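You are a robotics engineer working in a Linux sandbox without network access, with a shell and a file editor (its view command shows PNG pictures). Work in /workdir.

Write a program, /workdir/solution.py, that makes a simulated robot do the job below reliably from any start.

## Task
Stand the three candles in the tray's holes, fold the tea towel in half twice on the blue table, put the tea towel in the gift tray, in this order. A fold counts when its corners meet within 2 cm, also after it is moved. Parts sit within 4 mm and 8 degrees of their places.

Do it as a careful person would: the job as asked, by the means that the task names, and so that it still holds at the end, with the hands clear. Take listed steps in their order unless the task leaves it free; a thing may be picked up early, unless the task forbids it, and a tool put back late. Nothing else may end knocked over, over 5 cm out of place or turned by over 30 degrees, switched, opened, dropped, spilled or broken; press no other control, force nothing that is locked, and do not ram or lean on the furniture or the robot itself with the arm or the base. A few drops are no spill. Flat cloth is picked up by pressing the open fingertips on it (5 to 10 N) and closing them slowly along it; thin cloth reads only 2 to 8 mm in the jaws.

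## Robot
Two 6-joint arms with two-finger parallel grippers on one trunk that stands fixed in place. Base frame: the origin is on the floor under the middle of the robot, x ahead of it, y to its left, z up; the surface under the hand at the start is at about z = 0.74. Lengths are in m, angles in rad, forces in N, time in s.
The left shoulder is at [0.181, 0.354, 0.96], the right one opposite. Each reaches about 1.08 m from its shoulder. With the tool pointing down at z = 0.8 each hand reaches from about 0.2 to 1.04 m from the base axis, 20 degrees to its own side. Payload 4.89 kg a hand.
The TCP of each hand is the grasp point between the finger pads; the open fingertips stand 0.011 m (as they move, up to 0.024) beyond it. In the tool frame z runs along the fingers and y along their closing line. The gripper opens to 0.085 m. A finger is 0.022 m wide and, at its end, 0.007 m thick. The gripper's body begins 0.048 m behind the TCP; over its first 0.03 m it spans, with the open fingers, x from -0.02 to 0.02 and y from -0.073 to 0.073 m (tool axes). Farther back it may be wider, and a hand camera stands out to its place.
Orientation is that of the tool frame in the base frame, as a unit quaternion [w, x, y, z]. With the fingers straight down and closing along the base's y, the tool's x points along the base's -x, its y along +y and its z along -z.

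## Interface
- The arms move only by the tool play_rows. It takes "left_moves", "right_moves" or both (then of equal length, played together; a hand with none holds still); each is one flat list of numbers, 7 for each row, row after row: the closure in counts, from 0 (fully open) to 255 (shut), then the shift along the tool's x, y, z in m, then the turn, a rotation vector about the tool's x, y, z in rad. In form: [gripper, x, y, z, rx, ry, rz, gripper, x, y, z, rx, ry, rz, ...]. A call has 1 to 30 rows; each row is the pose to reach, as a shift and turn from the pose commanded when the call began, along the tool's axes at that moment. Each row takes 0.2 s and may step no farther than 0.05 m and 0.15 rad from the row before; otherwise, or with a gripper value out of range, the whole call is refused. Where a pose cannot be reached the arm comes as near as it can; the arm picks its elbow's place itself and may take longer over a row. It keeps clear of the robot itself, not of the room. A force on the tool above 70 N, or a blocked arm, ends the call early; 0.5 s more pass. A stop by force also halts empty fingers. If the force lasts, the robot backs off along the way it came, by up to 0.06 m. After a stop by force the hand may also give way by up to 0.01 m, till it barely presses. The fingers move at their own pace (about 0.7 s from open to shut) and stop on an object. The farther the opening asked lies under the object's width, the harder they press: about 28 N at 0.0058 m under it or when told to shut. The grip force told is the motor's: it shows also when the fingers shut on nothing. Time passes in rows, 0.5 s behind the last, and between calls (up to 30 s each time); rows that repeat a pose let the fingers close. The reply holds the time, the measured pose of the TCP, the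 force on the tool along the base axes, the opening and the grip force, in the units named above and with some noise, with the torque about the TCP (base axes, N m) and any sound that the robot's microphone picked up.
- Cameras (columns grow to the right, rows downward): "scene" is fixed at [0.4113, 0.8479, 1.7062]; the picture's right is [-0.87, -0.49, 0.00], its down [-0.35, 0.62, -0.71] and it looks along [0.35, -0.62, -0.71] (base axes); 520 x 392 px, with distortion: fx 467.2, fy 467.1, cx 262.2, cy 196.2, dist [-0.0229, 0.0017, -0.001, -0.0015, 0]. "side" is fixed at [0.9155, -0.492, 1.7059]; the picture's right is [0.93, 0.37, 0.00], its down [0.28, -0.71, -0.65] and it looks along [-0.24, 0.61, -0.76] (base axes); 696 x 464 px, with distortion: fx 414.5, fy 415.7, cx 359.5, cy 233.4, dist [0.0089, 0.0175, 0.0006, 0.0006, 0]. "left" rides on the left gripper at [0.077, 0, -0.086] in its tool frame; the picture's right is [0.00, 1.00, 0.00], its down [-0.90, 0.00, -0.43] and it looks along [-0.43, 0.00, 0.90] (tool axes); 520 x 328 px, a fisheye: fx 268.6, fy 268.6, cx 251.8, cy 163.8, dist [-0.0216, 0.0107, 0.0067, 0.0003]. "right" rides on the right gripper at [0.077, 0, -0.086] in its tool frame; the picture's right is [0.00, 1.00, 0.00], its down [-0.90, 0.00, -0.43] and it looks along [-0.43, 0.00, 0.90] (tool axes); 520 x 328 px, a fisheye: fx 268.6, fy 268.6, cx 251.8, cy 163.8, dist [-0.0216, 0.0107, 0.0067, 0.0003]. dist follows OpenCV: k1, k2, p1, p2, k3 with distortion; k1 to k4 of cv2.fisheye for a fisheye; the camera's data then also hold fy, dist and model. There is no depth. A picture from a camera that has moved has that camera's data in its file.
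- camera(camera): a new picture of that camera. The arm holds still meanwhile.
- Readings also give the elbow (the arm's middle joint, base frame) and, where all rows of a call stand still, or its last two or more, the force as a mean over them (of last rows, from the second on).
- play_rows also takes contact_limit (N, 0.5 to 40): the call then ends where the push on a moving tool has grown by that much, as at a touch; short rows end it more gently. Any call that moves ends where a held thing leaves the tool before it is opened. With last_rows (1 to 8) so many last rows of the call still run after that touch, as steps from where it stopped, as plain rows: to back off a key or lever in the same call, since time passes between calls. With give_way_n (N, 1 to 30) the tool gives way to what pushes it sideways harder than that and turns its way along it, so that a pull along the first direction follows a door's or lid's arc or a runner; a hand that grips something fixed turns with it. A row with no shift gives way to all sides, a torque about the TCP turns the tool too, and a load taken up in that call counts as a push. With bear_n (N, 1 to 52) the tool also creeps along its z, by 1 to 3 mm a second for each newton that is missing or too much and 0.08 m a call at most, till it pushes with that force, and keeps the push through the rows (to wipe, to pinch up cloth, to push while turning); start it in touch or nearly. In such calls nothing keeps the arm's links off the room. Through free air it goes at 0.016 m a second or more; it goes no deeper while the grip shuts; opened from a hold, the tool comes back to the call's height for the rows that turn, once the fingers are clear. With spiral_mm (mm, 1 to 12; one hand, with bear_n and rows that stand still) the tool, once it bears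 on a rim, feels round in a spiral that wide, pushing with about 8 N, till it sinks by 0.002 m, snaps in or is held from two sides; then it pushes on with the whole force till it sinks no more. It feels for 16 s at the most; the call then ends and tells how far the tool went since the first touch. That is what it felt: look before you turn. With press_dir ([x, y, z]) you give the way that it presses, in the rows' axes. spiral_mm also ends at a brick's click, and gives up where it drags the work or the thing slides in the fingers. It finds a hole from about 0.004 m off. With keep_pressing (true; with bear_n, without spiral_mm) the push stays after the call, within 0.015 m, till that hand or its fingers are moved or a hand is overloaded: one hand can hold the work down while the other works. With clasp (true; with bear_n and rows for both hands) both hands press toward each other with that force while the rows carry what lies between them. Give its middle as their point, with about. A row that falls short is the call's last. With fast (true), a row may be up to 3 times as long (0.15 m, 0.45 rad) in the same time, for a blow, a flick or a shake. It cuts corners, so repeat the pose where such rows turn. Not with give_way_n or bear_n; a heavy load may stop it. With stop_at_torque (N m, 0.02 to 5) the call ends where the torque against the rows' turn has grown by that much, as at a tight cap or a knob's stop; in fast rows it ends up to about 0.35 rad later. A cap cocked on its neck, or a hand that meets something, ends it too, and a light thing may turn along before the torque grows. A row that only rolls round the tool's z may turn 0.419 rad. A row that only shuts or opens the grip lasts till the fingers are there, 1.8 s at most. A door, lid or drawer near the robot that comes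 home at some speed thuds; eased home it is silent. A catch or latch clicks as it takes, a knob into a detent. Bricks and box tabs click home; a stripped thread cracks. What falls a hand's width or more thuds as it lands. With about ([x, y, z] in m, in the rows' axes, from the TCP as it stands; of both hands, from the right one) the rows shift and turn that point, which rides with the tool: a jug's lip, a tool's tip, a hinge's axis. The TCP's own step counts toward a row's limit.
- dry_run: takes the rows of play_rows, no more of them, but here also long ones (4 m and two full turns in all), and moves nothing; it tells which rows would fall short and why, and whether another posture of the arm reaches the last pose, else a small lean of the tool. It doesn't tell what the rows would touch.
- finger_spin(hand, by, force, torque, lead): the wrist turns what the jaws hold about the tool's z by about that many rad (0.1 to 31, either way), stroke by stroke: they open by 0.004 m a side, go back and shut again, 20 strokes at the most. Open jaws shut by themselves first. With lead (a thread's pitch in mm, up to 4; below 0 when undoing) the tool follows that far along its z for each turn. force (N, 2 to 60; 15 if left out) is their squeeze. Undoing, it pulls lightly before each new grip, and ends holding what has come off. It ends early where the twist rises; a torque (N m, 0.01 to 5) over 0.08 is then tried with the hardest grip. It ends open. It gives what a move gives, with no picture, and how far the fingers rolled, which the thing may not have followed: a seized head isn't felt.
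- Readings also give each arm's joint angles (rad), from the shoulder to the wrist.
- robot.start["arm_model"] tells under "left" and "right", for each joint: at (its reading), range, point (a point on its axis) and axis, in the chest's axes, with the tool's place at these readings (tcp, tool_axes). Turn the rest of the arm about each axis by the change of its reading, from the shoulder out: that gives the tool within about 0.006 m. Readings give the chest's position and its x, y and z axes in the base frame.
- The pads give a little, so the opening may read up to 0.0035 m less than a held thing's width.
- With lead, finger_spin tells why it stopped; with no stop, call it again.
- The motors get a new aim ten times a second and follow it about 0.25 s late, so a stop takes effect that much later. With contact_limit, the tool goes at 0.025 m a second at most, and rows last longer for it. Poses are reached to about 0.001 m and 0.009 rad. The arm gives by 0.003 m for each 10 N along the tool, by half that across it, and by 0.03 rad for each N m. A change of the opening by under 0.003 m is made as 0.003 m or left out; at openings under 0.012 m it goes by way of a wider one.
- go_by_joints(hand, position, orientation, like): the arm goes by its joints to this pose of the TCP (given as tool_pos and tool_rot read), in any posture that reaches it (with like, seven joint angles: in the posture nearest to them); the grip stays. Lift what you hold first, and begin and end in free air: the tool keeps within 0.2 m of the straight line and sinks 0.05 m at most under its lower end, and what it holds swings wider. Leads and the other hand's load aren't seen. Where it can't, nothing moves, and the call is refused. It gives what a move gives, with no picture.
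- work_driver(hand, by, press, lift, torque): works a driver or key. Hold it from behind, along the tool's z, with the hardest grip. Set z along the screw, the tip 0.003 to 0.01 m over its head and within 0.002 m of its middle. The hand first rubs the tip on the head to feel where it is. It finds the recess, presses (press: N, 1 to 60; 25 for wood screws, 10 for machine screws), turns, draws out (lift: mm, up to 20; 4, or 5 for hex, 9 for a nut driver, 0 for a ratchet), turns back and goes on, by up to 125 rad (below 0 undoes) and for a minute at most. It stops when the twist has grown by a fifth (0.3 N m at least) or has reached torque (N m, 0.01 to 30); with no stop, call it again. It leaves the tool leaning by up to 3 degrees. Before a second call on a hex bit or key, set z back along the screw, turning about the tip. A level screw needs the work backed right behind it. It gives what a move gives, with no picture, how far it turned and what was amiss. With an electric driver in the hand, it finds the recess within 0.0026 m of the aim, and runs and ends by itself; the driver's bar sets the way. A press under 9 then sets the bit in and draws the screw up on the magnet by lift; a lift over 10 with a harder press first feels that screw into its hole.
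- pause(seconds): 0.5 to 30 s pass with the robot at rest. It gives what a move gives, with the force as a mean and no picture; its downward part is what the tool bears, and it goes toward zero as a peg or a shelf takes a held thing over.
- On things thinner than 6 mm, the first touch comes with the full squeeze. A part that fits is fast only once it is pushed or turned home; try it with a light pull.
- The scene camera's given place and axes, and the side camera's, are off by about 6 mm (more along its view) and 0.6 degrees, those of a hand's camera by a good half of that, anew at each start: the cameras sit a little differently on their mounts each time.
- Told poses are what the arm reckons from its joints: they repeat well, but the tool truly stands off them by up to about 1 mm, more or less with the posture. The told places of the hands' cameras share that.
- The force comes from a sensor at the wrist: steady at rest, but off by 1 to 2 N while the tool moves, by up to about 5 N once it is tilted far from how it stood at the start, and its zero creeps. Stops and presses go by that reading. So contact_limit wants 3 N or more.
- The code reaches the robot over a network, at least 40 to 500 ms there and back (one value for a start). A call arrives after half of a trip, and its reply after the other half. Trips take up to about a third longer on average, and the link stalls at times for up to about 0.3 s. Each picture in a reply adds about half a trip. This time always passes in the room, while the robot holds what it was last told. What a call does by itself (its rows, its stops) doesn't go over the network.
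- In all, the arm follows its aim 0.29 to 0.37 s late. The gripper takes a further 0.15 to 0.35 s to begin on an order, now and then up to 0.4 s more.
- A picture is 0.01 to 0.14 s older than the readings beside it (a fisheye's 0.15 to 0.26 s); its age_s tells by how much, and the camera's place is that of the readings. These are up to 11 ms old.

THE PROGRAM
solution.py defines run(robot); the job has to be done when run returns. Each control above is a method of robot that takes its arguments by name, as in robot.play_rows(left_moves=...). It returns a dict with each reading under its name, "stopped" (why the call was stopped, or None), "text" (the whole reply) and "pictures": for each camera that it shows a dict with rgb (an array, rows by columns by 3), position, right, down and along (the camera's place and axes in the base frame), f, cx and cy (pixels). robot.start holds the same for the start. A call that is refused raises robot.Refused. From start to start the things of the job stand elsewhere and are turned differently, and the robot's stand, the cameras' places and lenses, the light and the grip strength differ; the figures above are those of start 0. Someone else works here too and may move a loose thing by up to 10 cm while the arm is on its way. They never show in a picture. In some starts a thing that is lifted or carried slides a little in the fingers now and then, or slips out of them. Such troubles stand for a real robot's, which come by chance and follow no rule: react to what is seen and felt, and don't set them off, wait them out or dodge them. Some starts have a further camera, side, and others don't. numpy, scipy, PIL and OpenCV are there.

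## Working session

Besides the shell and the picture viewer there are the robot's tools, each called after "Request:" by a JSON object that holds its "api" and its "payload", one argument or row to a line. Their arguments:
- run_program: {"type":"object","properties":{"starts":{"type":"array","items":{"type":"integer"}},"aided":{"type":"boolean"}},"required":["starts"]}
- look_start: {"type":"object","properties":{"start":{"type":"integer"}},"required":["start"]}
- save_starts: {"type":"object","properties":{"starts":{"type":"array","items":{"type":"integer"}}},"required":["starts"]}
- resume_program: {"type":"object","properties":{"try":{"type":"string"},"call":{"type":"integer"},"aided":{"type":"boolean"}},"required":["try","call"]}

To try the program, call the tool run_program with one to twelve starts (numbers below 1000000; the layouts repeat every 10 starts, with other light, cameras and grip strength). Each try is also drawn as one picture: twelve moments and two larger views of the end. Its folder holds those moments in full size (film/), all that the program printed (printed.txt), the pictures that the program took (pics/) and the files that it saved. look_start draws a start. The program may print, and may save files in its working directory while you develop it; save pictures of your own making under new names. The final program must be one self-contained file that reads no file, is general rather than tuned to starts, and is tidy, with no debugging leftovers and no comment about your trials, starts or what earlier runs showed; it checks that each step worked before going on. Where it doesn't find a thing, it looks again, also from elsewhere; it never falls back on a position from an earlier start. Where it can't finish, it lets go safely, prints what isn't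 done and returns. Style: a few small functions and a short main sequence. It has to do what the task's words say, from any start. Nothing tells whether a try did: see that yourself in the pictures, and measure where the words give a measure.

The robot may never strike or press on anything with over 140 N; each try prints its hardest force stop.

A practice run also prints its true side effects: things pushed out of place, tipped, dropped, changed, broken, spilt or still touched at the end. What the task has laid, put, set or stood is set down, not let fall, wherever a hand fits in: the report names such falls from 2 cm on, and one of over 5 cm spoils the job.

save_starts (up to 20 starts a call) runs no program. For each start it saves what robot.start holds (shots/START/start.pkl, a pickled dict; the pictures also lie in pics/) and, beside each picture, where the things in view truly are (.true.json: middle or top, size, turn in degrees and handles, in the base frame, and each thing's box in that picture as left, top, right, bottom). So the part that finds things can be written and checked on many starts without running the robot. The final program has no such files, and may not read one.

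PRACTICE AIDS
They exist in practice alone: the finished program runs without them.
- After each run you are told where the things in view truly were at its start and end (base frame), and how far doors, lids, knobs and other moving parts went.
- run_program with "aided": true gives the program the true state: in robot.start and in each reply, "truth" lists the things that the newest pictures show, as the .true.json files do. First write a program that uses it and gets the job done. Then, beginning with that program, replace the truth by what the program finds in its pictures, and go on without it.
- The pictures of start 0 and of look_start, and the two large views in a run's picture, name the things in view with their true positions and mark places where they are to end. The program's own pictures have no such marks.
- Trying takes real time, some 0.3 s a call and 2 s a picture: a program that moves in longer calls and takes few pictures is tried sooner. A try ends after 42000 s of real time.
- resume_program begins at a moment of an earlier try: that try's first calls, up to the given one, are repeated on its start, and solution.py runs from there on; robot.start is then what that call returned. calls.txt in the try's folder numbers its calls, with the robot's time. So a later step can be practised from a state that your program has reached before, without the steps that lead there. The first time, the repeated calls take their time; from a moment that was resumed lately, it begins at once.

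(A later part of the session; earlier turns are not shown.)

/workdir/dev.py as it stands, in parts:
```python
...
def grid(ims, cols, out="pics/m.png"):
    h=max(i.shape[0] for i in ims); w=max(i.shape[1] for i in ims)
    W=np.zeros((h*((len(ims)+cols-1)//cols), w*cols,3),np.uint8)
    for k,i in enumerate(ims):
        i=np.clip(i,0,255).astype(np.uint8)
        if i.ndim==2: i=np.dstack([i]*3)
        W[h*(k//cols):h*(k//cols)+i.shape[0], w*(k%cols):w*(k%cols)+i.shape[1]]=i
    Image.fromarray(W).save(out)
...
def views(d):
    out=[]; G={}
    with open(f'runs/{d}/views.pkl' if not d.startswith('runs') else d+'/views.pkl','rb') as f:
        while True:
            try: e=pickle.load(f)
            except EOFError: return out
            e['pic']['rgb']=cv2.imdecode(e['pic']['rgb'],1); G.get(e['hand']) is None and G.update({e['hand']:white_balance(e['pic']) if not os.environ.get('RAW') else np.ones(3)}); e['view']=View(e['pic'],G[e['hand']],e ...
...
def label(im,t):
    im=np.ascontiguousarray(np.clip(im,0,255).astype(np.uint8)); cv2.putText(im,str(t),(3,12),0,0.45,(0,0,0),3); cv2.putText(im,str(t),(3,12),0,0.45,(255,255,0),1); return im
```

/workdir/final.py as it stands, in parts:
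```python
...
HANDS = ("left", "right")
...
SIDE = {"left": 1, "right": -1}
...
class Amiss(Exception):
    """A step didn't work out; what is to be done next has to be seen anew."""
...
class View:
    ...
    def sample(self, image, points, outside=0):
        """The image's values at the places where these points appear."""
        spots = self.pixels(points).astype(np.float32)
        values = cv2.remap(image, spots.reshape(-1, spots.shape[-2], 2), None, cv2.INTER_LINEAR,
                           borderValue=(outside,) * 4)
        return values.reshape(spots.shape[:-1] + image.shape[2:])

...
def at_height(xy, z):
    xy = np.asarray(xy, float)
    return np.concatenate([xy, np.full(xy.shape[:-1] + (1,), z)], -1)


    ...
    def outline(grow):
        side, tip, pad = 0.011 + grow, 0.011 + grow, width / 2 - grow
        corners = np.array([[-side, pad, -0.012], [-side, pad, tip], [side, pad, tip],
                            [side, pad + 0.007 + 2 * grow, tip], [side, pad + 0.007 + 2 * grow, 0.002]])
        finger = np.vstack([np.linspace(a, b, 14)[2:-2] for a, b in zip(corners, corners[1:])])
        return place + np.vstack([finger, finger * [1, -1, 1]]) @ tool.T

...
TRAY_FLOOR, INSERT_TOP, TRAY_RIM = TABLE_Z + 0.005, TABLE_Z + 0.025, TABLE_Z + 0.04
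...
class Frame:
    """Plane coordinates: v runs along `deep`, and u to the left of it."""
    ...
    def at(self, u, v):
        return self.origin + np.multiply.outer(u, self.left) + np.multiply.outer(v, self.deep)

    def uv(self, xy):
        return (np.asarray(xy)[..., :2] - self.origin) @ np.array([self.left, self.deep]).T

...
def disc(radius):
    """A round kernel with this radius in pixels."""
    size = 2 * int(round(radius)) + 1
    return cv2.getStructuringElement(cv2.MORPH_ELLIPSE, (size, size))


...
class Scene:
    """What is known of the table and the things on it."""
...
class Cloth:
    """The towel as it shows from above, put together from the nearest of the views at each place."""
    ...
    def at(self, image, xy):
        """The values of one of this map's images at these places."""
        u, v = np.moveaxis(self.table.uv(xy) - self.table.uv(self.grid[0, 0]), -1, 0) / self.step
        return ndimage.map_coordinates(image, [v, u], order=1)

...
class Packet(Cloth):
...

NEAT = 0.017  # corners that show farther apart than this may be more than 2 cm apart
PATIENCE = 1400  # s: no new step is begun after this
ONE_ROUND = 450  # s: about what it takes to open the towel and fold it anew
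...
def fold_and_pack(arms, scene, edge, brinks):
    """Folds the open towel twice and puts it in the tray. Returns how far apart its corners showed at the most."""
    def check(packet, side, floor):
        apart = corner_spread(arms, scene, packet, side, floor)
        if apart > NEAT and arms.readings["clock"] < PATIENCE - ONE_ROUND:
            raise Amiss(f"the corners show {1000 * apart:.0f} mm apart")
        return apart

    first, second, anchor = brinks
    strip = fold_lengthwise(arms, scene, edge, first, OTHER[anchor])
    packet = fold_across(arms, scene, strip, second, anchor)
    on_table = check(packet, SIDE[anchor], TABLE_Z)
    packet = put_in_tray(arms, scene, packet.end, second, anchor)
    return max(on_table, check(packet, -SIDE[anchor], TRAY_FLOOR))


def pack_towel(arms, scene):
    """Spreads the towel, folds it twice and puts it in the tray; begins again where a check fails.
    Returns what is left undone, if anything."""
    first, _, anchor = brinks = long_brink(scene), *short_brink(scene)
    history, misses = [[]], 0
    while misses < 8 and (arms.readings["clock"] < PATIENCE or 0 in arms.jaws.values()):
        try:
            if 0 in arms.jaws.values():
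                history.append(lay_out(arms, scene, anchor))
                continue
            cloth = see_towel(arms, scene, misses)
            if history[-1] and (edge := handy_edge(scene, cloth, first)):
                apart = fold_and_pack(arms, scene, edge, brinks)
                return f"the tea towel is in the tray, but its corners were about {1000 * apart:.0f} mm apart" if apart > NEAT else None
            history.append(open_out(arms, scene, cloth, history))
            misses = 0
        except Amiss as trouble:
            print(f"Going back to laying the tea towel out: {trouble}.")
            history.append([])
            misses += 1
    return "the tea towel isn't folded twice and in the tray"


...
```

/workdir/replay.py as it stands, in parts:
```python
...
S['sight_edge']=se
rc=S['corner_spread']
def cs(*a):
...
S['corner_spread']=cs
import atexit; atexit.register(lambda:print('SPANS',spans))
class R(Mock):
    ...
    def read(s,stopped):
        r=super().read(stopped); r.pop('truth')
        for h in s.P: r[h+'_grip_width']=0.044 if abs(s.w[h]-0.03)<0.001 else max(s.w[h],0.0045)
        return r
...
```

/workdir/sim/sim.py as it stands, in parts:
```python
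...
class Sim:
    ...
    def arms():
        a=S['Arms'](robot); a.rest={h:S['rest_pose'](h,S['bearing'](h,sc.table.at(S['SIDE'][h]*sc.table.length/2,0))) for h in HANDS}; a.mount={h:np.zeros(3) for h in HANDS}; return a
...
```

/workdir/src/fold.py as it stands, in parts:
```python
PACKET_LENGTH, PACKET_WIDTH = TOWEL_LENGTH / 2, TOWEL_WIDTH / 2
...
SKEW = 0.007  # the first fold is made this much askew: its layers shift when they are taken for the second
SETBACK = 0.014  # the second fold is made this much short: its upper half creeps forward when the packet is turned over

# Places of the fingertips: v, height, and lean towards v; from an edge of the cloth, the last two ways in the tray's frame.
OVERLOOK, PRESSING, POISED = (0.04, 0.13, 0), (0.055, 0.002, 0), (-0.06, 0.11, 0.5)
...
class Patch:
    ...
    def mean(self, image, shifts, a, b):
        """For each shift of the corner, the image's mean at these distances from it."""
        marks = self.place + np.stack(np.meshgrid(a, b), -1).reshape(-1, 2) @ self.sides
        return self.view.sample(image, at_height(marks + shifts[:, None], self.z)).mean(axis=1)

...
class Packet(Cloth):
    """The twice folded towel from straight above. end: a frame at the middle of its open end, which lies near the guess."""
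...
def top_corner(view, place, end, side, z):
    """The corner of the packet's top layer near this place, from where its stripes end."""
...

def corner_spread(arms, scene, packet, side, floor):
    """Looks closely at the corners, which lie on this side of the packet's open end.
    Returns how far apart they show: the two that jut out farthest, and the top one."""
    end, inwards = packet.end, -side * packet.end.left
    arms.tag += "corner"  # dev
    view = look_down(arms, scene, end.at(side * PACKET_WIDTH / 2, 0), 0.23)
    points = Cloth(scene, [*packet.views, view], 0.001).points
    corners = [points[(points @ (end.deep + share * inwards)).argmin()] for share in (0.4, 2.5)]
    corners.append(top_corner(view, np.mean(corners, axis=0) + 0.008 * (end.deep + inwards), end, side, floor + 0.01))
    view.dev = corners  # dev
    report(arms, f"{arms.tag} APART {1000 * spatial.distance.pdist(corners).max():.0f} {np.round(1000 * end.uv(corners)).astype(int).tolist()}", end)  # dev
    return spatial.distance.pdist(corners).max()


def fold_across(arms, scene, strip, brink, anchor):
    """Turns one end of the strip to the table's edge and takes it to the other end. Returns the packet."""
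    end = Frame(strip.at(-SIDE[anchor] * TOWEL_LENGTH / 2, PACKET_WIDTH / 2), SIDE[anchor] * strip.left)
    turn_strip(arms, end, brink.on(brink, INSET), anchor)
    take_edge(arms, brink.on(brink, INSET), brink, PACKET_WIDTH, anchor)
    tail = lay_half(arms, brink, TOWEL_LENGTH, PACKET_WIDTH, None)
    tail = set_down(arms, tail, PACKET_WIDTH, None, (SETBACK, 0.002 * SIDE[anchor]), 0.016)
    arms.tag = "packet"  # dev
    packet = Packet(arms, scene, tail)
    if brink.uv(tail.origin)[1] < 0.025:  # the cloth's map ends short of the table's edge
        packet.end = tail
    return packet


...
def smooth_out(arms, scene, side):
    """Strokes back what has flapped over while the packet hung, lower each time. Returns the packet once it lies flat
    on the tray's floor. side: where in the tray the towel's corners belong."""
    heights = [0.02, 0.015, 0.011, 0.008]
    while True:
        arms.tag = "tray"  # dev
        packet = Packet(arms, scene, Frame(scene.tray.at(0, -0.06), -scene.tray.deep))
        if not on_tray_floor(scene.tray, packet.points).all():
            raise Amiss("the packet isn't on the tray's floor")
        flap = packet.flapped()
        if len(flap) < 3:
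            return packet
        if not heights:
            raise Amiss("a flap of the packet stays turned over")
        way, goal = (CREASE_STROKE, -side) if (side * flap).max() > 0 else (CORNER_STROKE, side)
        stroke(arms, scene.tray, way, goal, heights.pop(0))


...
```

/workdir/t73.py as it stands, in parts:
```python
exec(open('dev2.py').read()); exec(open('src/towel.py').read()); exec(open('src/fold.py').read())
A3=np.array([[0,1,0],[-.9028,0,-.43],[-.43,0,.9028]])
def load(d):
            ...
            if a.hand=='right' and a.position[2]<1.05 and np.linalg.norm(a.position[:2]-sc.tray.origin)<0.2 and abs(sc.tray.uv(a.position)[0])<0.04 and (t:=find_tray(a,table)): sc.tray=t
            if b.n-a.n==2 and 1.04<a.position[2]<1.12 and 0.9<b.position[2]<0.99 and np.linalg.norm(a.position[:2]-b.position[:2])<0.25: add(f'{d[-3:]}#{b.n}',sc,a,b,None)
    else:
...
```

View /workdir/runs/050_start231/film.png

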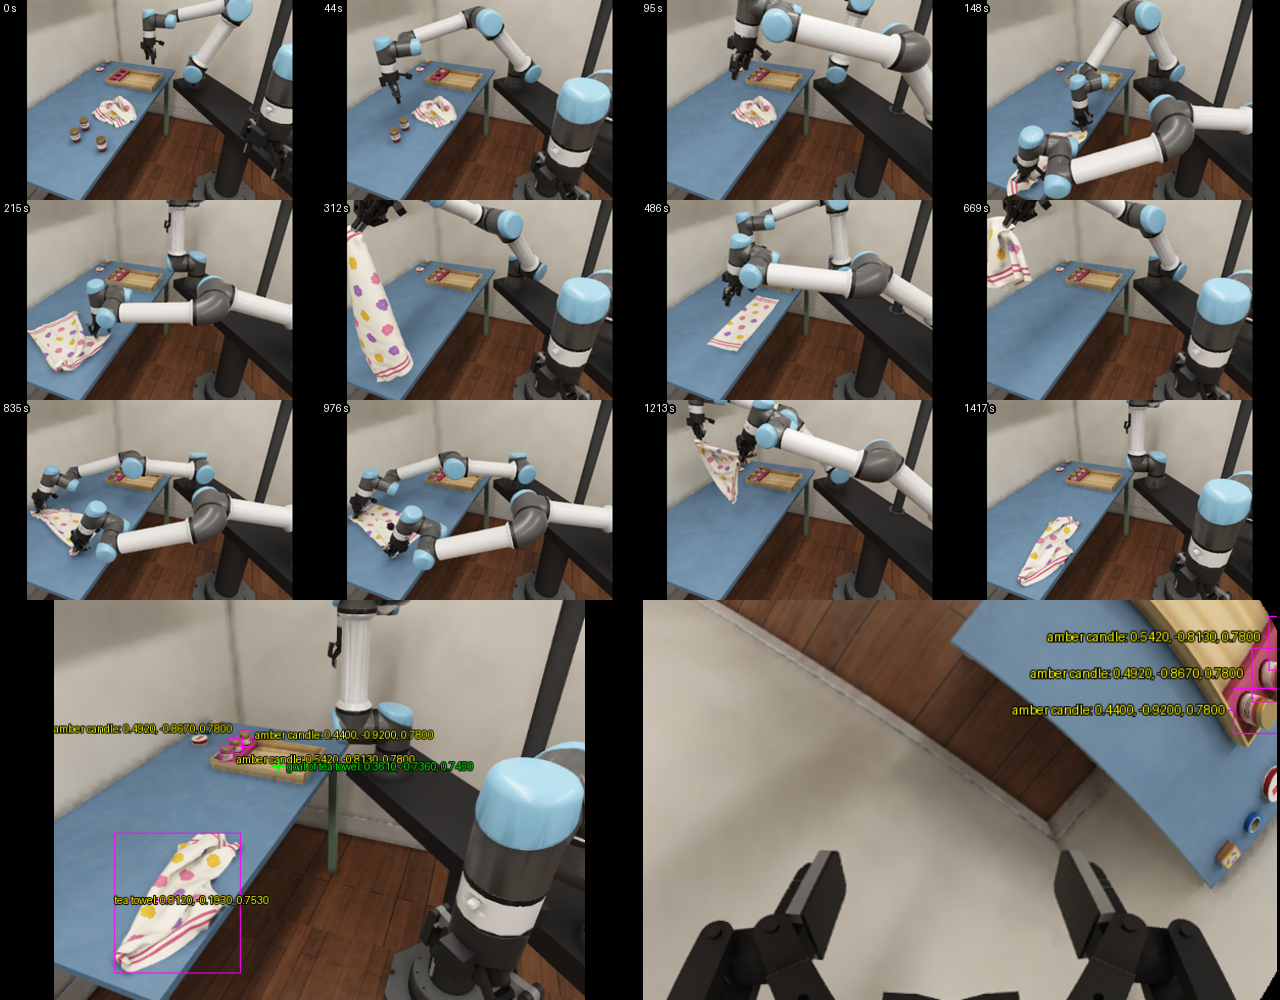

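```bash
cd /workdir; cat > t74.py <<'EOF'
exec(open('dev2.py').read()); exec(open('src/towel.py').read()); exec(open('src/fold.py').read())
class A:
    tag=''
    def log(self,*a): pass
def report(*a): pass
def look_down(arms,scene,place,distance): return arms.views.pop(0)
def mk(cls,d): o=cls.__new__(cls); o.__dict__.update(d); return o
END={'230#242':48,'232#249':6,'234#227':13,'235#426':26,'236#336':14,'238#225':6,'239#505':31}
R=lambda a:np.round(1000*np.array(a)).astype(int).tolist()
ims=[]
for c in [c for f in sys.argv[1:] for c in pickle.load(open(f,'rb'))]:
    sc=Scene(mk(Frame,c['sc']['table']),mk(Frame,c['sc']['tray'])); sc.fixtures=spatial.KDTree(np.vstack([c['sc']['back'],(9,9)]))
    far,v=mk(View,c['far']),mk(View,c['near']); arms=A(); arms.views=[far,v]; p=Packet(arms,sc,mk(Frame,c['guess']))
    sp=corner_spread(arms,sc,p,c['side'],c['floor']); true=R(spatial.distance.pdist(c['tc']).max()) if c['tc'] is not None else END.get(c['name'][:7],'?')
    cl=Cloth(sc,[far,v],0.001); k=np.float32(disc(5)); cover=cl.at(cv2.filter2D(cl.mask,-1,k/k.sum()),cl.rim)
    m=np.mean(v.dev[:2],axis=0); dist=np.linalg.norm(cl.rim-m,axis=1); zone=(dist>0.016)&(dist<0.06); i=np.where(zone)[0][cover[zone].argmin()]
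    print(c['name'],'est',R(sp),'true',true,'sharpest %.2f at'%cover[i],R(p.end.uv(cl.rim[i])-p.end.uv(m)))
    F=Frame(m,-p.end.deep); P=F.grid((-0.06,0.06),(-0.07,0.025),0.0005)[::-1,::-1]
    ims.append(label(np.clip(v.sample(v.rgb,at_height(P,c['floor']+0.006)),0,255),f"{c['name']} {R(sp)}/{true}"))
grid(ims,5,'pics/m'+sys.argv[1][-6:-4]+'.png')
EOF
export OMP_NUM_THREADS=1; timeout 200 python3 t74.py /tmp/c50.pkl > /tmp/o50 & timeout 200 python3 t74.py /tmp/c48.pkl > /tmp/o48; wait; cat /tmp/o50 /tmp/o48; python3 - <<'EOF'
import os; os.chdir('/workdir'); exec(open('dev.py').read())
fs=[f for f in sorted(glob.glob('runs/050_start231/pics/*.png')) if 253<int(os.path.basename(f).split('_')[0])<305]
grid([label(np.array(Image.open(f).convert('RGB'))[:260,90:430],os.path.basename(f)) for f in fs[:12]],4)
EOF
```

```text
230#216 table est 10 true ? sharpest 0.51 at [-52, -7]
230#242 tray est 7 true 48 sharpest 0.49 at [-3, 26]
231#256 table est 11 true ? sharpest 0.00 at [25, -5]
232#228 table est 10 true ? sharpest 0.51 at [-60, -7]
232#249 tray est 5 true 6 sharpest 0.45 at [27, -1]
233#357 table est 7 true ? sharpest 0.49 at [3, 40]
233#390 tray est 39 true ? sharpest 0.51 at [-9, 55]
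233#530 table est 9 true ? sharpest 0.48 at [3, 55]
234#227 tray est 12 true 13 sharpest 0.48 at [30, -2]
235#401 table est 8 true ? sharpest 0.51 at [60, -3]
235#426 tray est 7 true 26 sharpest 0.47 at [3, 44]
236#316 table est 10 true ? sharpest 0.51 at [27, -6]
236#336 tray est 4 true 14 sharpest 0.49 at [0, 29]
237#198 table est 4 true ? sharpest 0.45 at [-5, 35]
238#200 table est 13 true ? sharpest 0.49 at [2, 49]
238#225 tray est 5 true 6 sharpest 0.48 at [51, -5]
239#194 table est 10 true ? sharpest 0.56 at [-59, 1]
239#225 tray est 38 true ? sharpest 0.48 at [-4, 39]
239#476 table est 9 true ? sharpest 0.42 at [-23, -7]
239#505 tray est 4 true 31 sharpest 0.42 at [27, -10]
210#178 table est 9 true 13 sharpest 0.49 at [1, 19]
210#202 tray est 8 true 13 sharpest 0.46 at [51, -1]
210#334 table est 13 true 14 sharpest 0.51 at [-49, -5]
210#354 tray est 12 true 13 sharpest 0.51 at [-3, 41]
211#161 table est 11 true 19 sharpest 0.00 at [16, -2]
212#160 table est 9 true 11 sharpest 0.48 at [39, -2]
213#213 table est 6 true 12 sharpest 0.51 at [-54, -5]
213#237 tray est 11 true 12 sharpest 0.49 at [-6, 47]
215#167 table est 8 true 15 sharpest 0.48 at [17, -2]
215#315 table est 7 true 10 sharpest 0.49 at [0, 45]
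215#339 tray est 6 true 10 sharpest 0.49 at [1, 26]
216#230 table est 9 true 10 sharpest 0.51 at [-52, -7]
216#250 tray est 11 true 11 sharpest 0.51 at [-5, 48]
217#238 table est 8 true 8 sharpest 0.51 at [50, -3]
217#262 tray est 7 true 15 sharpest 0.47 at [-44, -4]
219#172 table est 14 true 23 sharpest 0.51 at [2, 24]
219#192 tray est 38 true 35 sharpest 0.47 at [-2, 25]
220#168 table est 11 true 17 sharpest 0.47 at [3, 38]
220#188 tray est 5 true 11 sharpest 0.48 at [40, -5]
227#217 table est 9 true 8 sharpest 0.51 at [18, -3]
227#237 tray est 11 true 12 sharpest 0.49 at [2, 43]
```

View /workdir/pics/m50.png

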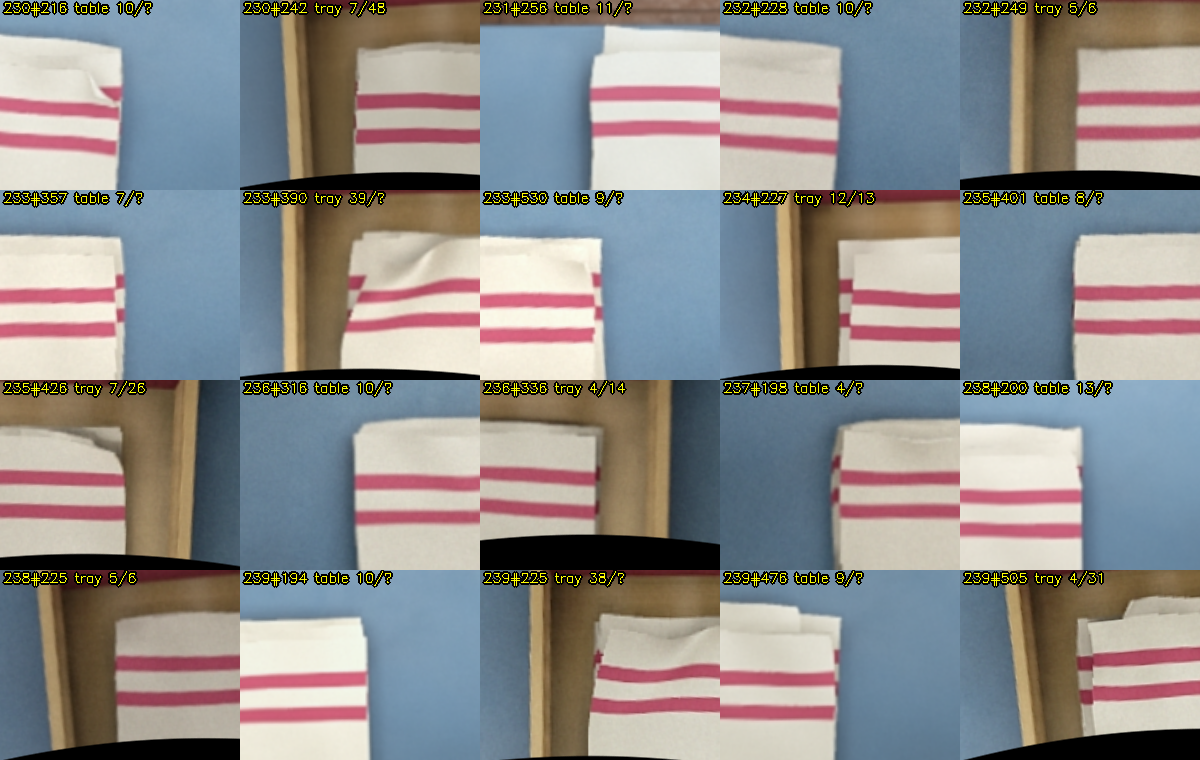

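View /workdir/pics/m.png

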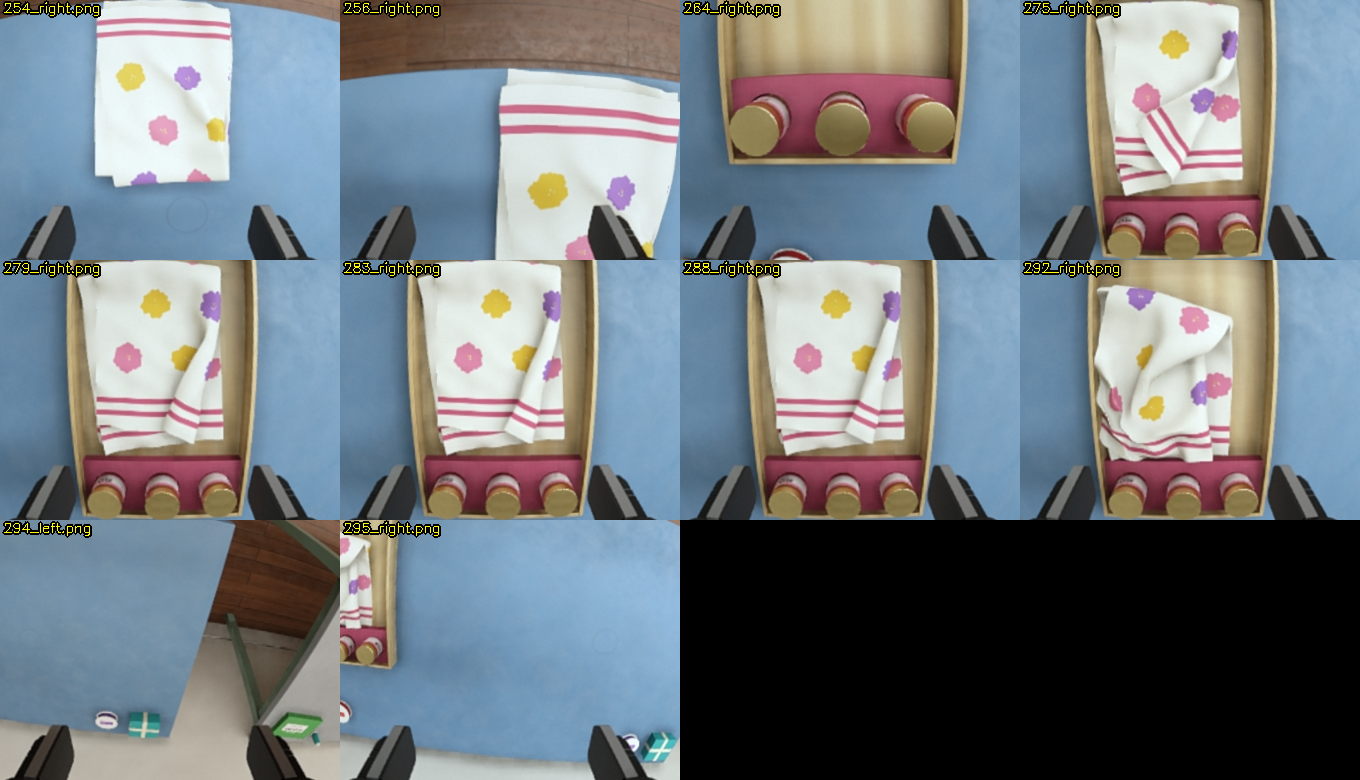

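```bash
cd /workdir; python3 - <<'EOF'
s=open('t74.py').read()
a=s.index("    cl=Cloth(sc,[far,v],0.001)"); b=s.index("    F=Frame(m,")
s=s[:a]+'''    cl=Cloth(sc,[far,v],0.001); m=np.mean(v.dev[:2],axis=0); end=p.end; inw=-c['side']*end.left
    places=v.dev[1]+np.outer(np.arange(0.004,0.064,0.002),inw)
    depth=cl.at(cl.mask,places[:,None]+np.outer(np.arange(-0.03,0.02,0.001),end.deep)).sum(axis=1); steps=depth[3:]-depth[:-3]
    top=v.dev[2]; G=cv2.GaussianBlur(v.rgb[...,1],(0,0),1); outs=[]
    for (a0,a1,b0,b1) in ((0.005,0.0135,0.005,0.025),(0.007,0.0135,0.004,0.025)):
        a,b=np.meshgrid(np.arange(a0,a1,0.001),np.arange(b0,b1,0.001)); g=v.sample(G,at_height(top+a[...,None]*end.deep+b[...,None]*inw,c['floor']+0.01))
        outs.append('%.2f'%(np.percentile(g,5)/np.percentile(g,80)))
    print(c['name'],'est',R(sp),'true',true,'step %.1f at %d'%(steps.max(),1000*np.linalg.norm(places[3+steps.argmax()]-v.dev[1])),'plain',*outs)
'''+s[b:]
open('t75.py','w').write(s)
EOF
export OMP_NUM_THREADS=1; timeout 200 python3 t75.py /tmp/c50.pkl > /tmp/o50 & timeout 200 python3 t75.py /tmp/c48.pkl > /tmp/o48; wait; cat /tmp/o50 /tmp/o48
```

```text
230#216 table est 10 true ? step 1.0 at 10 plain 0.50 0.43
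230#242 tray est 7 true 48 step 1.3 at 17 plain 0.95 0.95
231#256 table est 11 true ? step 6.0 at 10 plain 0.99 0.96
232#228 table est 10 true ? step 1.0 at 9 plain 0.98 0.99
232#249 tray est 5 true 6 step 1.1 at 36 plain 0.97 0.97
233#357 table est 7 true ? step 0.4 at 30 plain 0.98 0.97
233#390 tray est 39 true ? step 4.0 at 10 plain 0.86 0.86
233#530 table est 9 true ? step 0.4 at 42 plain 0.91 0.92
234#227 tray est 12 true 13 step 1.2 at 34 plain 0.98 0.98
235#401 table est 8 true ? step 0.7 at 10 plain 0.99 0.99
235#426 tray est 7 true 26 step 0.5 at 9 plain 0.53 0.61
236#316 table est 10 true ? step 2.0 at 10 plain 0.98 0.98
236#336 tray est 4 true 14 step 1.1 at 12 plain 0.98 0.97
237#198 table est 4 true ? step 1.6 at 9 plain 0.97 0.98
238#200 table est 13 true ? step 0.9 at 20 plain 0.99 0.99
238#225 tray est 5 true 6 step 0.5 at 14 plain 0.93 0.94
239#194 table est 10 true ? step -0.1 at 10 plain 0.99 0.99
239#225 tray est 38 true ? step 1.0 at 52 plain 0.79 0.82
239#476 table est 9 true ? step 3.9 at 26 plain 0.96 0.96
239#505 tray est 4 true 31 step 8.6 at 28 plain 0.78 0.78
210#178 table est 9 true 13 step 0.9 at 14 plain 0.99 0.99
210#202 tray est 8 true 13 step 0.9 at 23 plain 0.97 0.98
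210#334 table est 13 true 14 step 3.0 at 10 plain 0.99 0.99
210#354 tray est 12 true 13 step 2.0 at 11 plain 0.97 0.97
211#161 table est 11 true 19 step 1.0 at 34 plain 0.99 0.99
212#160 table est 9 true 11 step 1.0 at 20 plain 0.99 0.99
213#213 table est 6 true 12 step 2.0 at 12 plain 0.98 0.99
213#237 tray est 11 true 12 step 4.6 at 9 plain 0.92 0.92
215#167 table est 8 true 15 step 0.9 at 16 plain 0.98 0.99
215#315 table est 7 true 10 step 1.0 at 13 plain 0.99 0.99
215#339 tray est 6 true 10 step 1.1 at 23 plain 0.97 0.98
216#230 table est 9 true 10 step 0.9 at 10 plain 0.99 0.99
216#250 tray est 11 true 11 step 1.0 at 45 plain 0.96 0.96
217#238 table est 8 true 8 step 0.8 at 14 plain 0.99 0.99
217#262 tray est 7 true 15 step 1.3 at 14 plain 0.98 0.98
219#172 table est 14 true 23 step -0.1 at 14 plain 0.97 0.97
219#192 tray est 38 true 35 step 0.8 at 49 plain 0.85 0.85
220#168 table est 11 true 17 step 0.6 at 23 plain 0.99 0.99
220#188 tray est 5 true 11 step 3.0 at 11 plain 0.93 0.93
227#217 table est 9 true 8 step 1.0 at 9 plain 0.99 0.99
227#237 tray est 11 true 12 step 0.8 at 9 plain 0.99 0.99
```

```bash
cd /workdir; python3 - <<'EOF'
def edit(p, pairs):
    s=open(p).read()
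    for a,b in pairs:
        assert s.count(a)==1,(p,s.count(a),a); s=s.replace(a,b)
    open(p,'w').write(s)
s=open('src/fold.py').read(); a=s.index('def corner_spread('); b=s.index('def fold_across(')
s=s[:a]+'''def jutting_corners(cloth, corner, deep, inwards):
    """The places away from the packet's corner where a layer ends in a step of the open end's outline."""
    places = corner + np.outer(np.arange(0.012, 0.064, 0.002), inwards)
    depths = 0.001 * cloth.at(cloth.mask, places[:, None] + np.outer(np.arange(-0.03, 0.02, 0.001), deep)).sum(axis=1)
    return list(places[3:][depths[3:] - depths[:-3] > 0.003])


def hem_is_plain(view, corner, deep, inwards, z):
    """Whether the top layer's hem is evenly white at this corner: a turned-up one shows a shadow or the stripes under it."""
    a, b = (values[..., None] for values in np.meshgrid(np.arange(0.005, 0.0135, 0.001), np.arange(0.005, 0.025, 0.001)))
    green = view.sample(cv2.GaussianBlur(view.rgb[..., 1], (0, 0), 1), at_height(corner + a * deep + b * inwards, z))
    return np.percentile(green, 5) > 0.8 * np.percentile(green, 80)


def corner_fault(arms, scene, packet, side, floor):
    """Looks closely at the corners, which lie on this side of the packet's open end: those that jut out, and the top one.
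    Returns what is wrong with them, if anything."""
    end, inwards = packet.end, -side * packet.end.left
    view = look_down(arms, scene, end.at(side * PACKET_WIDTH / 2, 0), 0.23)
    cloth = Cloth(scene, [*packet.views, view], 0.001)
    outer = [cloth.points[(cloth.points @ (end.deep + share * inwards)).argmin()] for share in (0.4, 2.5)]
    top = top_corner(view, np.mean(outer, axis=0) + 0.008 * (end.deep + inwards), end, side, floor + 0.01)
    apart = spatial.distance.pdist([*outer, top, *jutting_corners(cloth, outer[1], end.deep, inwards)]).max()
    if apart > NEAT:
        return f"the corners show {1000 * apart:.0f} mm apart"
    return None if hem_is_plain(view, top, end.deep, inwards, floor + 0.01) else "the top corner is turned up"


'''+s[b:]
open('src/fold.py','w').write(s)
edit('src/fold.py',[('[0.02, 0.015, 0.011, 0.008]','[0.02, 0.015, 0.011]'),
('''when the packet is turned over
''','''when the packet is turned over
NEAT = 0.017  # corners that show farther apart than this may be more than 2 cm apart
''')])
edit('src/main.py',[
('''NEAT = 0.017  # corners that show farther apart than this may be more than 2 cm apart
PATIENCE = 1400''','PATIENCE = 2600'),
('Returns how far apart its corners showed at the most."""','Returns what is wrong with its corners, if there is no time to mend it."""'),
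('''        apart = corner_spread(arms, scene, packet, side, floor)
        if arms.truth and apart < 0.03:  # dev
            return apart  # dev
        if apart > NEAT and arms.readings["clock"] < PATIENCE - ONE_ROUND:
            raise Amiss(f"the corners show {1000 * apart:.0f} mm apart")
        return apart
''','''        fault = corner_fault(arms, scene, packet, side, floor)
        if fault and arms.readings["clock"] < PATIENCE - ONE_ROUND:
            raise Amiss(fault)
        return fault
'''),
('    return max(on_table, check(packet, -SIDE[anchor], TRAY_FLOOR))','    return check(packet, -SIDE[anchor], TRAY_FLOOR) or on_table'),
('''                apart = fold_and_pack(arms, scene, edge, brinks)
                arms.log(f"PACKED {1000 * apart:.0f}")  # dev
''','''                fault = fold_and_pack(arms, scene, edge, brinks)
'''),
('''return f"the tea towel is in the tray, but its corners were about {1000 * apart:.0f} mm apart" if apart > NEAT else None''','''return fault and f"the tea towel is in the tray, but {fault}"'''),
])
s=open('replay.py').read(); a=s.index("rc=S['corner_spread']"); b=s.index('import atexit'); open('replay.py','w').write(s[:a]+s[b:])
EOF
python3 tidy.py; cat > t76.py <<'EOF'
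import pickle,sys
exec(open('final.py').read())
class A: pass
def look_down(arms,scene,place,distance): return arms.views.pop(0)
def mk(cls,d): o=cls.__new__(cls); o.__dict__.update(d); return o
for c in pickle.load(open(sys.argv[1],'rb')):
    sc=Scene(mk(Frame,c['sc']['table']),mk(Frame,c['sc']['tray'])); sc.fixtures=spatial.KDTree(np.vstack([c['sc']['back'],(9,9)]))
    arms=A(); arms.views=[mk(View,c['far']),mk(View,c['near'])]; p=Packet(arms,sc,mk(Frame,c['guess']))
    print(c['name'],'->',corner_fault(arms,sc,p,c['side'],c['floor']))
EOF
export OMP_NUM_THREADS=1; python3 t76.py /tmp/c50.pkl > /tmp/o50 2>&1 & python3 t76.py /tmp/c48.pkl > /tmp/o48 2>&1; wait; cat /tmp/o50 /tmp/o48 | grep -v "> None"; echo passed: $(cat /tmp/o50 /tmp/o48 | grep -c "> None")
for k in 220 213 217 227 219 210; do echo 048_start$k; done | xargs -P 2 -I{} sh -c 'timeout 200 python3 -u replay.py {} 2>&1 | grep -vE "diverged|REACH|SPANS" | head -4'; diff old/solution_050.py final.py
```

```text
230#216 table -> the top corner is turned up
233#390 tray -> the corners show 39 mm apart
235#426 tray -> the top corner is turned up
239#225 tray -> the corners show 38 mm apart
239#476 table -> the corners show 26 mm apart
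239#505 tray -> the corners show 33 mm apart
219#192 tray -> the corners show 38 mm apart
passed: 34
Done.
048_start220 clock 213 left 14 bad 0 cpu 6
Done.
048_start213 clock 297 left 10 bad 0 cpu 9
Done.
048_start217 clock 293 left 4 bad 0 cpu 9
Done.
048_start227 clock 363 left 4 bad 0 cpu 12
Going back to laying the tea towel out: the corners show 37 mm apart.
out of views at 363
Done.
048_start210 clock 221 left 33 bad 0 cpu 6
1310a1311
> NEAT = 0.017  # corners that show farther apart than this may be more than 2 cm apart
1646,1648c1647,1663
< def corner_spread(arms, scene, packet, side, floor):
<     """Looks closely at the corners, which lie on this side of the packet's open end.
<     Returns how far apart they show: the two that jut out farthest, and the top one."""
---
> def jutting_corners(cloth, corner, deep, inwards):
>     """The places away from the packet's corner where a layer ends in a step of the open end's outline."""
>     places = corner + np.outer(np.arange(0.012, 0.064, 0.002), inwards)
>     depths = 0.001 * cloth.at(cloth.mask, places[:, None] + np.outer(np.arange(-0.03, 0.02, 0.001), deep)).sum(axis=1)
>     return list(places[3:][depths[3:] - depths[:-3] > 0.003])
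> 
> 
> def hem_is_plain(view, corner, deep, inwards, z):
>     """Whether the top layer's hem is evenly white at this corner: a turned-up one shows a shadow or the stripes under it."""
>     a, b = (values[..., None] for values in np.meshgrid(np.arange(0.005, 0.0135, 0.001), np.arange(0.005, 0.025, 0.001)))
>     green = view.sample(cv2.GaussianBlur(view.rgb[..., 1], (0, 0), 1), at_height(corner + a * deep + b * inwards, z))
>     return np.percentile(green, 5) > 0.8 * np.percentile(green, 80)
> 
> 
> def corner_fault(arms, scene, packet, side, floor):
>     """Looks closely at the corners, which lie on this side of the packet's open end: those that jut out, and the top one.
>     Returns what is wrong with them, if anything."""
1651,1654c1666,1672
<     points = Cloth(scene, [*packet.views, view], 0.001).points
<     corners = [points[(points @ (end.deep + share * inwards)).argmin()] for share in (0.4, 2.5)]
<     corners.append(top_corner(view, np.mean(corners, axis=0) + 0.008 * (end.deep + inwards), end, side, floor + 0.01))
<     return spatial.distance.pdist(corners).max()
---
>     cloth = Cloth(scene, [*packet.views, view], 0.001)
>     outer = [cloth.points[(cloth.points @ (end.deep + share * inwards)).argmin()] for share in (0.4, 2.5)]
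>     top = top_corner(view, np.mean(outer, axis=0) + 0.008 * (end.deep + inwards), end, side, floor + 0.01)
>     apart = spatial.distance.pdist([*outer, top, *jutting_corners(cloth, outer[1], end.deep, inwards)]).max()
>     if apart > NEAT:
>         return f"the corners show {1000 * apart:.0f} mm apart"
>     return None if hem_is_plain(view, top, end.deep, inwards, floor + 0.01) else "the top corner is turned up"
1682c1700
<     heights = [0.02, 0.015, 0.011, 0.008]
---
>     heights = [0.02, 0.015, 0.011]
1711,1712c1729
< NEAT = 0.017  # corners that show farther apart than this may be more than 2 cm apart
< PATIENCE = 1400  # s: no new step is begun after this
---
> PATIENCE = 2600  # s: no new step is begun after this
1728c1745
<     """Folds the open towel twice and puts it in the tray. Returns how far apart its corners showed at the most."""
---
>     """Folds the open towel twice and puts it in the tray. Returns what is wrong with its corners, if there is no time to mend it."""
1730,1733c1747,1750
<         apart = corner_spread(arms, scene, packet, side, floor)
<         if apart > NEAT and arms.readings["clock"] < PATIENCE - ONE_ROUND:
<             raise Amiss(f"the corners show {1000 * apart:.0f} mm apart")
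<         return apart
---
>         fault = corner_fault(arms, scene, packet, side, floor)
>         if fault and arms.readings["clock"] < PATIENCE - ONE_ROUND:
>             raise Amiss(fault)
>         return fault
1740c1757
<     return max(on_table, check(packet, -SIDE[anchor], TRAY_FLOOR))
---
>     return check(packet, -SIDE[anchor], TRAY_FLOOR) or on_table
1755,1756c1772,1773
<                 apart = fold_and_pack(arms, scene, edge, brinks)
<                 return f"the tea towel is in the tray, but its corners were about {1000 * apart:.0f} mm apart" if apart > NEAT else None
---
>                 fault = fold_and_pack(arms, scene, edge, brinks)
>                 return fault and f"the tea towel is in the tray, but {fault}"
```

```bash
cd /workdir; sed -e 's/if b.n-a.n==2 and 1.04<a.position\[2\]<1.12 and 0.9<b.position\[2\]<0.99 and/if b.n-a.n in (2,3,4) and 1.0<a.position[2]<1.14 and 0.88<b.position[2]<1.0 and/' t73.py > t73b.py; export OMP_NUM_THREADS=1; timeout 150 python3 t73b.py /tmp/c51.pkl 050_start233 050_start234 050_start237; python3 t76.py /tmp/c51.pkl; python3 - <<'EOF'
import os; os.chdir('/workdir'); exec(open('dev.py').read())
ims=[]
for k in range(230,240):
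    fs=[f for f in sorted(glob.glob(f'runs/050_start{k}/pics/*.json')) if f.split('_')[-1][:-5] in HANDS]
    P=[(f,json.load(open(f))['position'][2]) for f in fs]
    sv=[i for i in range(len(P)-1) if 'left' in P[i][0] and 'right' in P[i+1][0] and min(P[i][1],P[i+1][1])>1.2 and int(os.path.basename(P[i][0])[:3])>3]
    n=0
    for i in sv:
        v=[np.array(Image.open(P[j][0][:-4]+'png').convert('RGB')) for j in (i,i+1)]
        if int(os.path.basename(P[i][0])[:3])<150 and n<3: ims.append(label(cv2.resize(np.hstack(v[::-1]),None,fx=0.48,fy=0.48,interpolation=cv2.INTER_AREA),f'{k} #{os.path.basename(P[i][0])[:3]}')); n+=1
    ims+=[np.zeros((10,10,3))]*(3-n)
grid(ims,3)
EOF
```

```text
['233#357 table', '233#390 tray', '233#530 table', '233#550 tray', '234#206 table', '234#227 tray', '237#198 table', '237#220 tray']
233#357 table -> None
233#390 tray -> the corners show 39 mm apart
233#530 table -> None
233#550 tray -> None
234#206 table -> None
234#227 tray -> None
237#198 table -> None
237#220 tray -> None
```

View /workdir/pics/m.png

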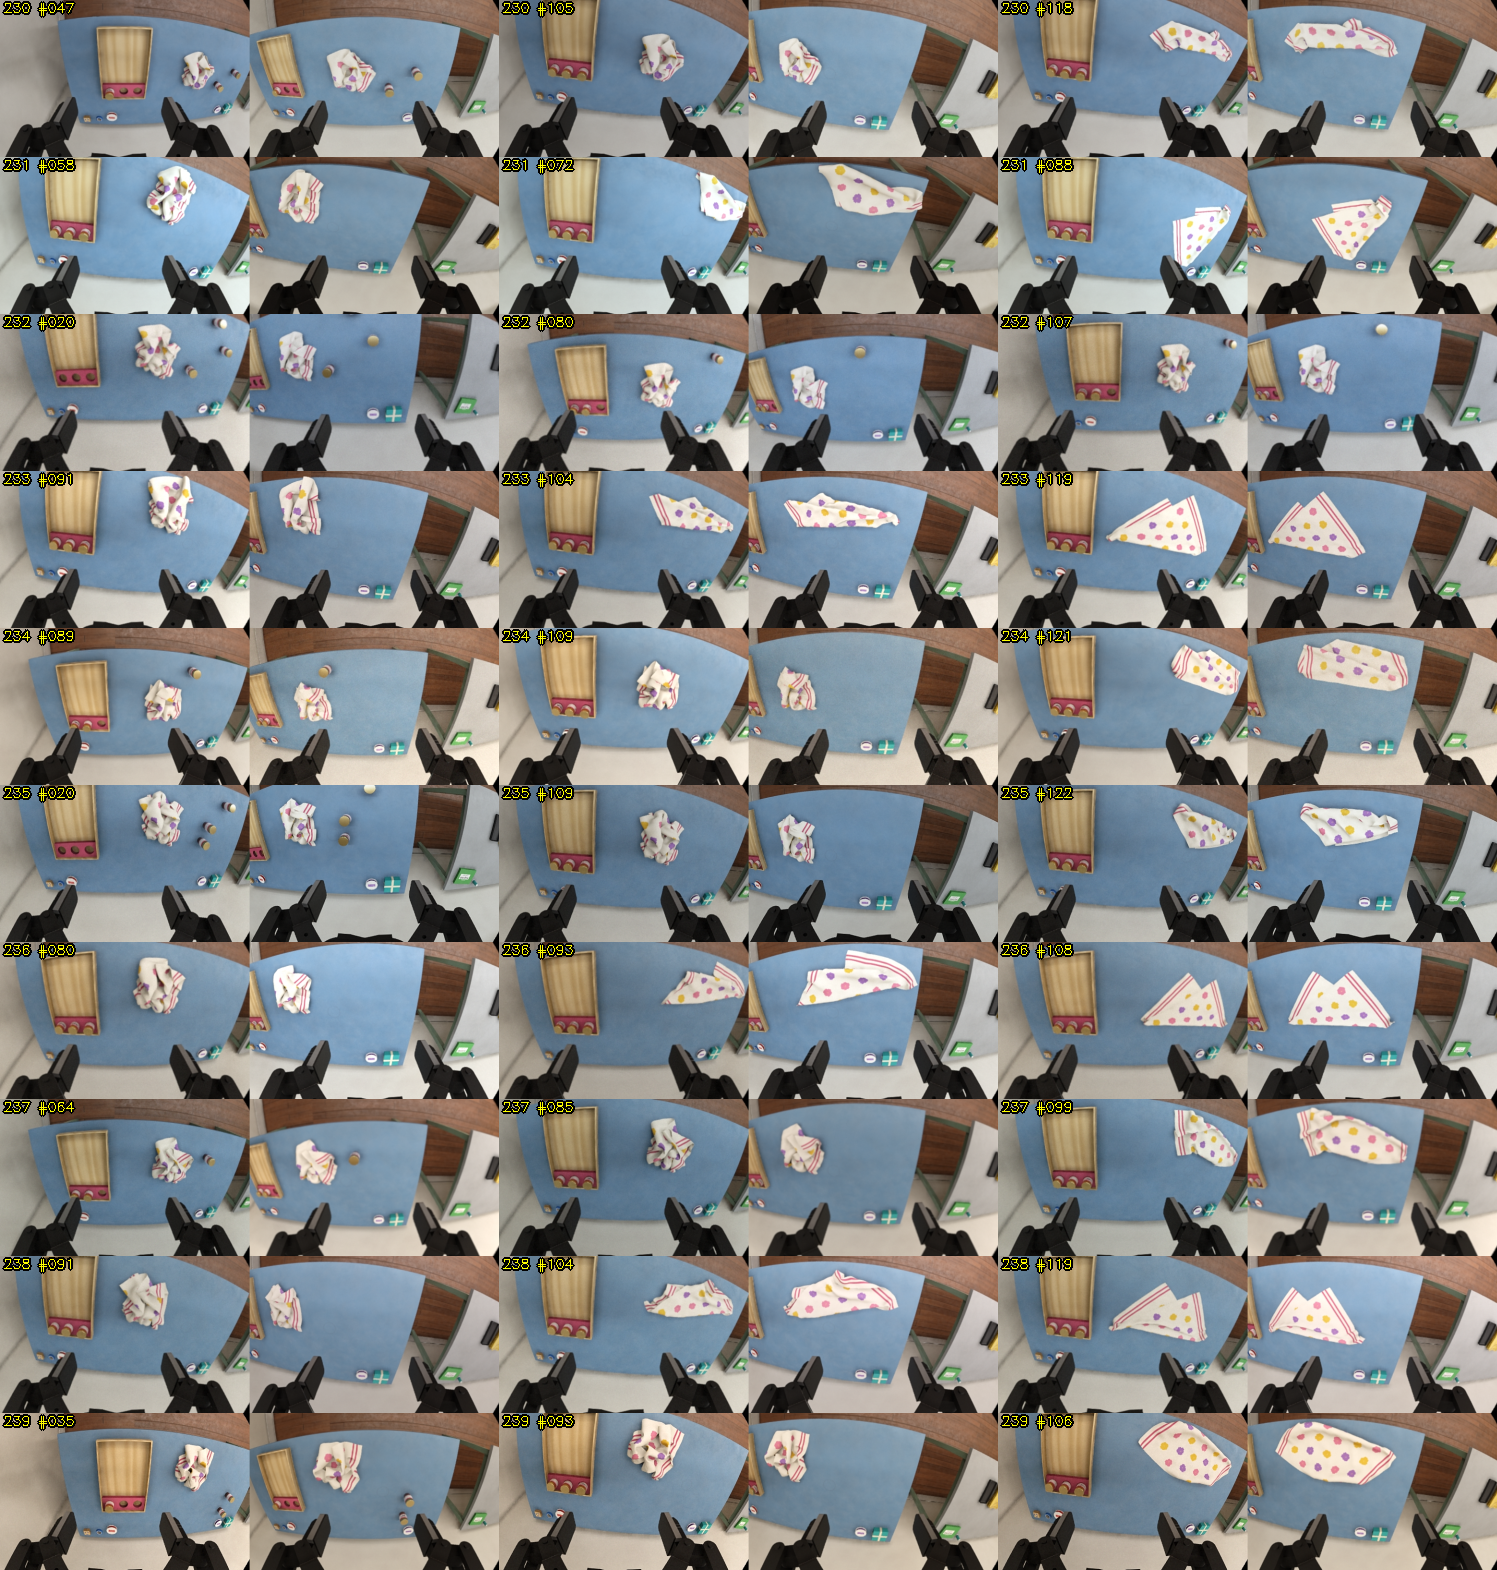

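```bash
cd /workdir; cp final.py solution.py; python3 -c "import runpy; print(runpy.run_path('solution.py')['run'])"; grep -nE "open\(|pickle|truth|# dev|corner_spread|arms\.(log|tag)" solution.py; OMP_NUM_THREADS=1 timeout 100 python3 replay.py 048_start220 | tail -n 3; sed -n '/^PATIENCE/,$p' solution.py
```

```text
<function run at 0x7fb4d6f389a0>
Done.
048_start220 clock 213 left 14 bad 0 cpu 6
SPANS [494, 490, 491, 181, 187, 188]
PATIENCE = 2600  # s: no new step is begun after this
ONE_ROUND = 450  # s: about what it takes to open the towel and fold it anew


def lay_out(arms, scene, anchor):
    """Lays out what the hands still hold after a step that went amiss. Returns where its held ends are."""
    holding = [hand for hand in (anchor, OTHER[anchor]) if arms.jaws[hand] == 0]
    if len(holding) == 2 and np.linalg.norm(hand_gap(arms)) > 0.3:
        return spread(arms, scene, 0.325, HANDS)
    hand = holding[0]
    arms.grip({OTHER[hand]: 0.04})
    go(arms, {hand: within_reach(hand, raised(arms.aim[hand], max(arms.aim[hand][2], CLEAR_Z)))}, 0)
    return trail(arms, scene, hand)


def fold_and_pack(arms, scene, edge, brinks):
    """Folds the open towel twice and puts it in the tray. Returns what is wrong with its corners, if there is no time to mend it."""
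    def check(packet, side, floor):
        fault = corner_fault(arms, scene, packet, side, floor)
        if fault and arms.readings["clock"] < PATIENCE - ONE_ROUND:
            raise Amiss(fault)
        return fault

    first, second, anchor = brinks
    strip = fold_lengthwise(arms, scene, edge, first, OTHER[anchor])
    packet = fold_across(arms, scene, strip, second, anchor)
    on_table = check(packet, SIDE[anchor], TABLE_Z)
    packet = put_in_tray(arms, scene, packet.end, second, anchor)
    return check(packet, -SIDE[anchor], TRAY_FLOOR) or on_table


def pack_towel(arms, scene):
    """Spreads the towel, folds it twice and puts it in the tray; begins again where a check fails.
    Returns what is left undone, if anything."""
    first, _, anchor = brinks = long_brink(scene), *short_brink(scene)
    history, misses = [[]], 0
    while misses < 8 and (arms.readings["clock"] < PATIENCE or 0 in arms.jaws.values()):
        try:
            if 0 in arms.jaws.values():
                history.append(lay_out(arms, scene, anchor))
                continue
            cloth = see_towel(arms, scene, misses)
            if history[-1] and (edge := handy_edge(scene, cloth, first)):
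                fault = fold_and_pack(arms, scene, edge, brinks)
                return fault and f"the tea towel is in the tray, but {fault}"
            history.append(open_out(arms, scene, cloth, history))
            misses = 0
        except Amiss as trouble:
            print(f"Going back to laying the tea towel out: {trouble}.")
            history.append([])
            misses += 1
    return "the tea towel isn't folded twice and in the tray"


def do_job(arms):
    """Returns what is left undone, if anything."""
    scene = find_scene(arms)
    if scene is None:
        return "everything: the table and the tray weren't found"
    if not place_candles(arms, scene):
        return "the candles aren't all in their holes, so the tea towel wasn't begun"
    return pack_towel(arms, scene)


def run(robot):
    arms, undone = Arms(robot), "everything: an arm couldn't move as it had to"
    with contextlib.suppress(Amiss):
        undone = do_job(arms)
        go(arms, {})
    print(f"Not done: {undone}." if undone else "Done.")
```

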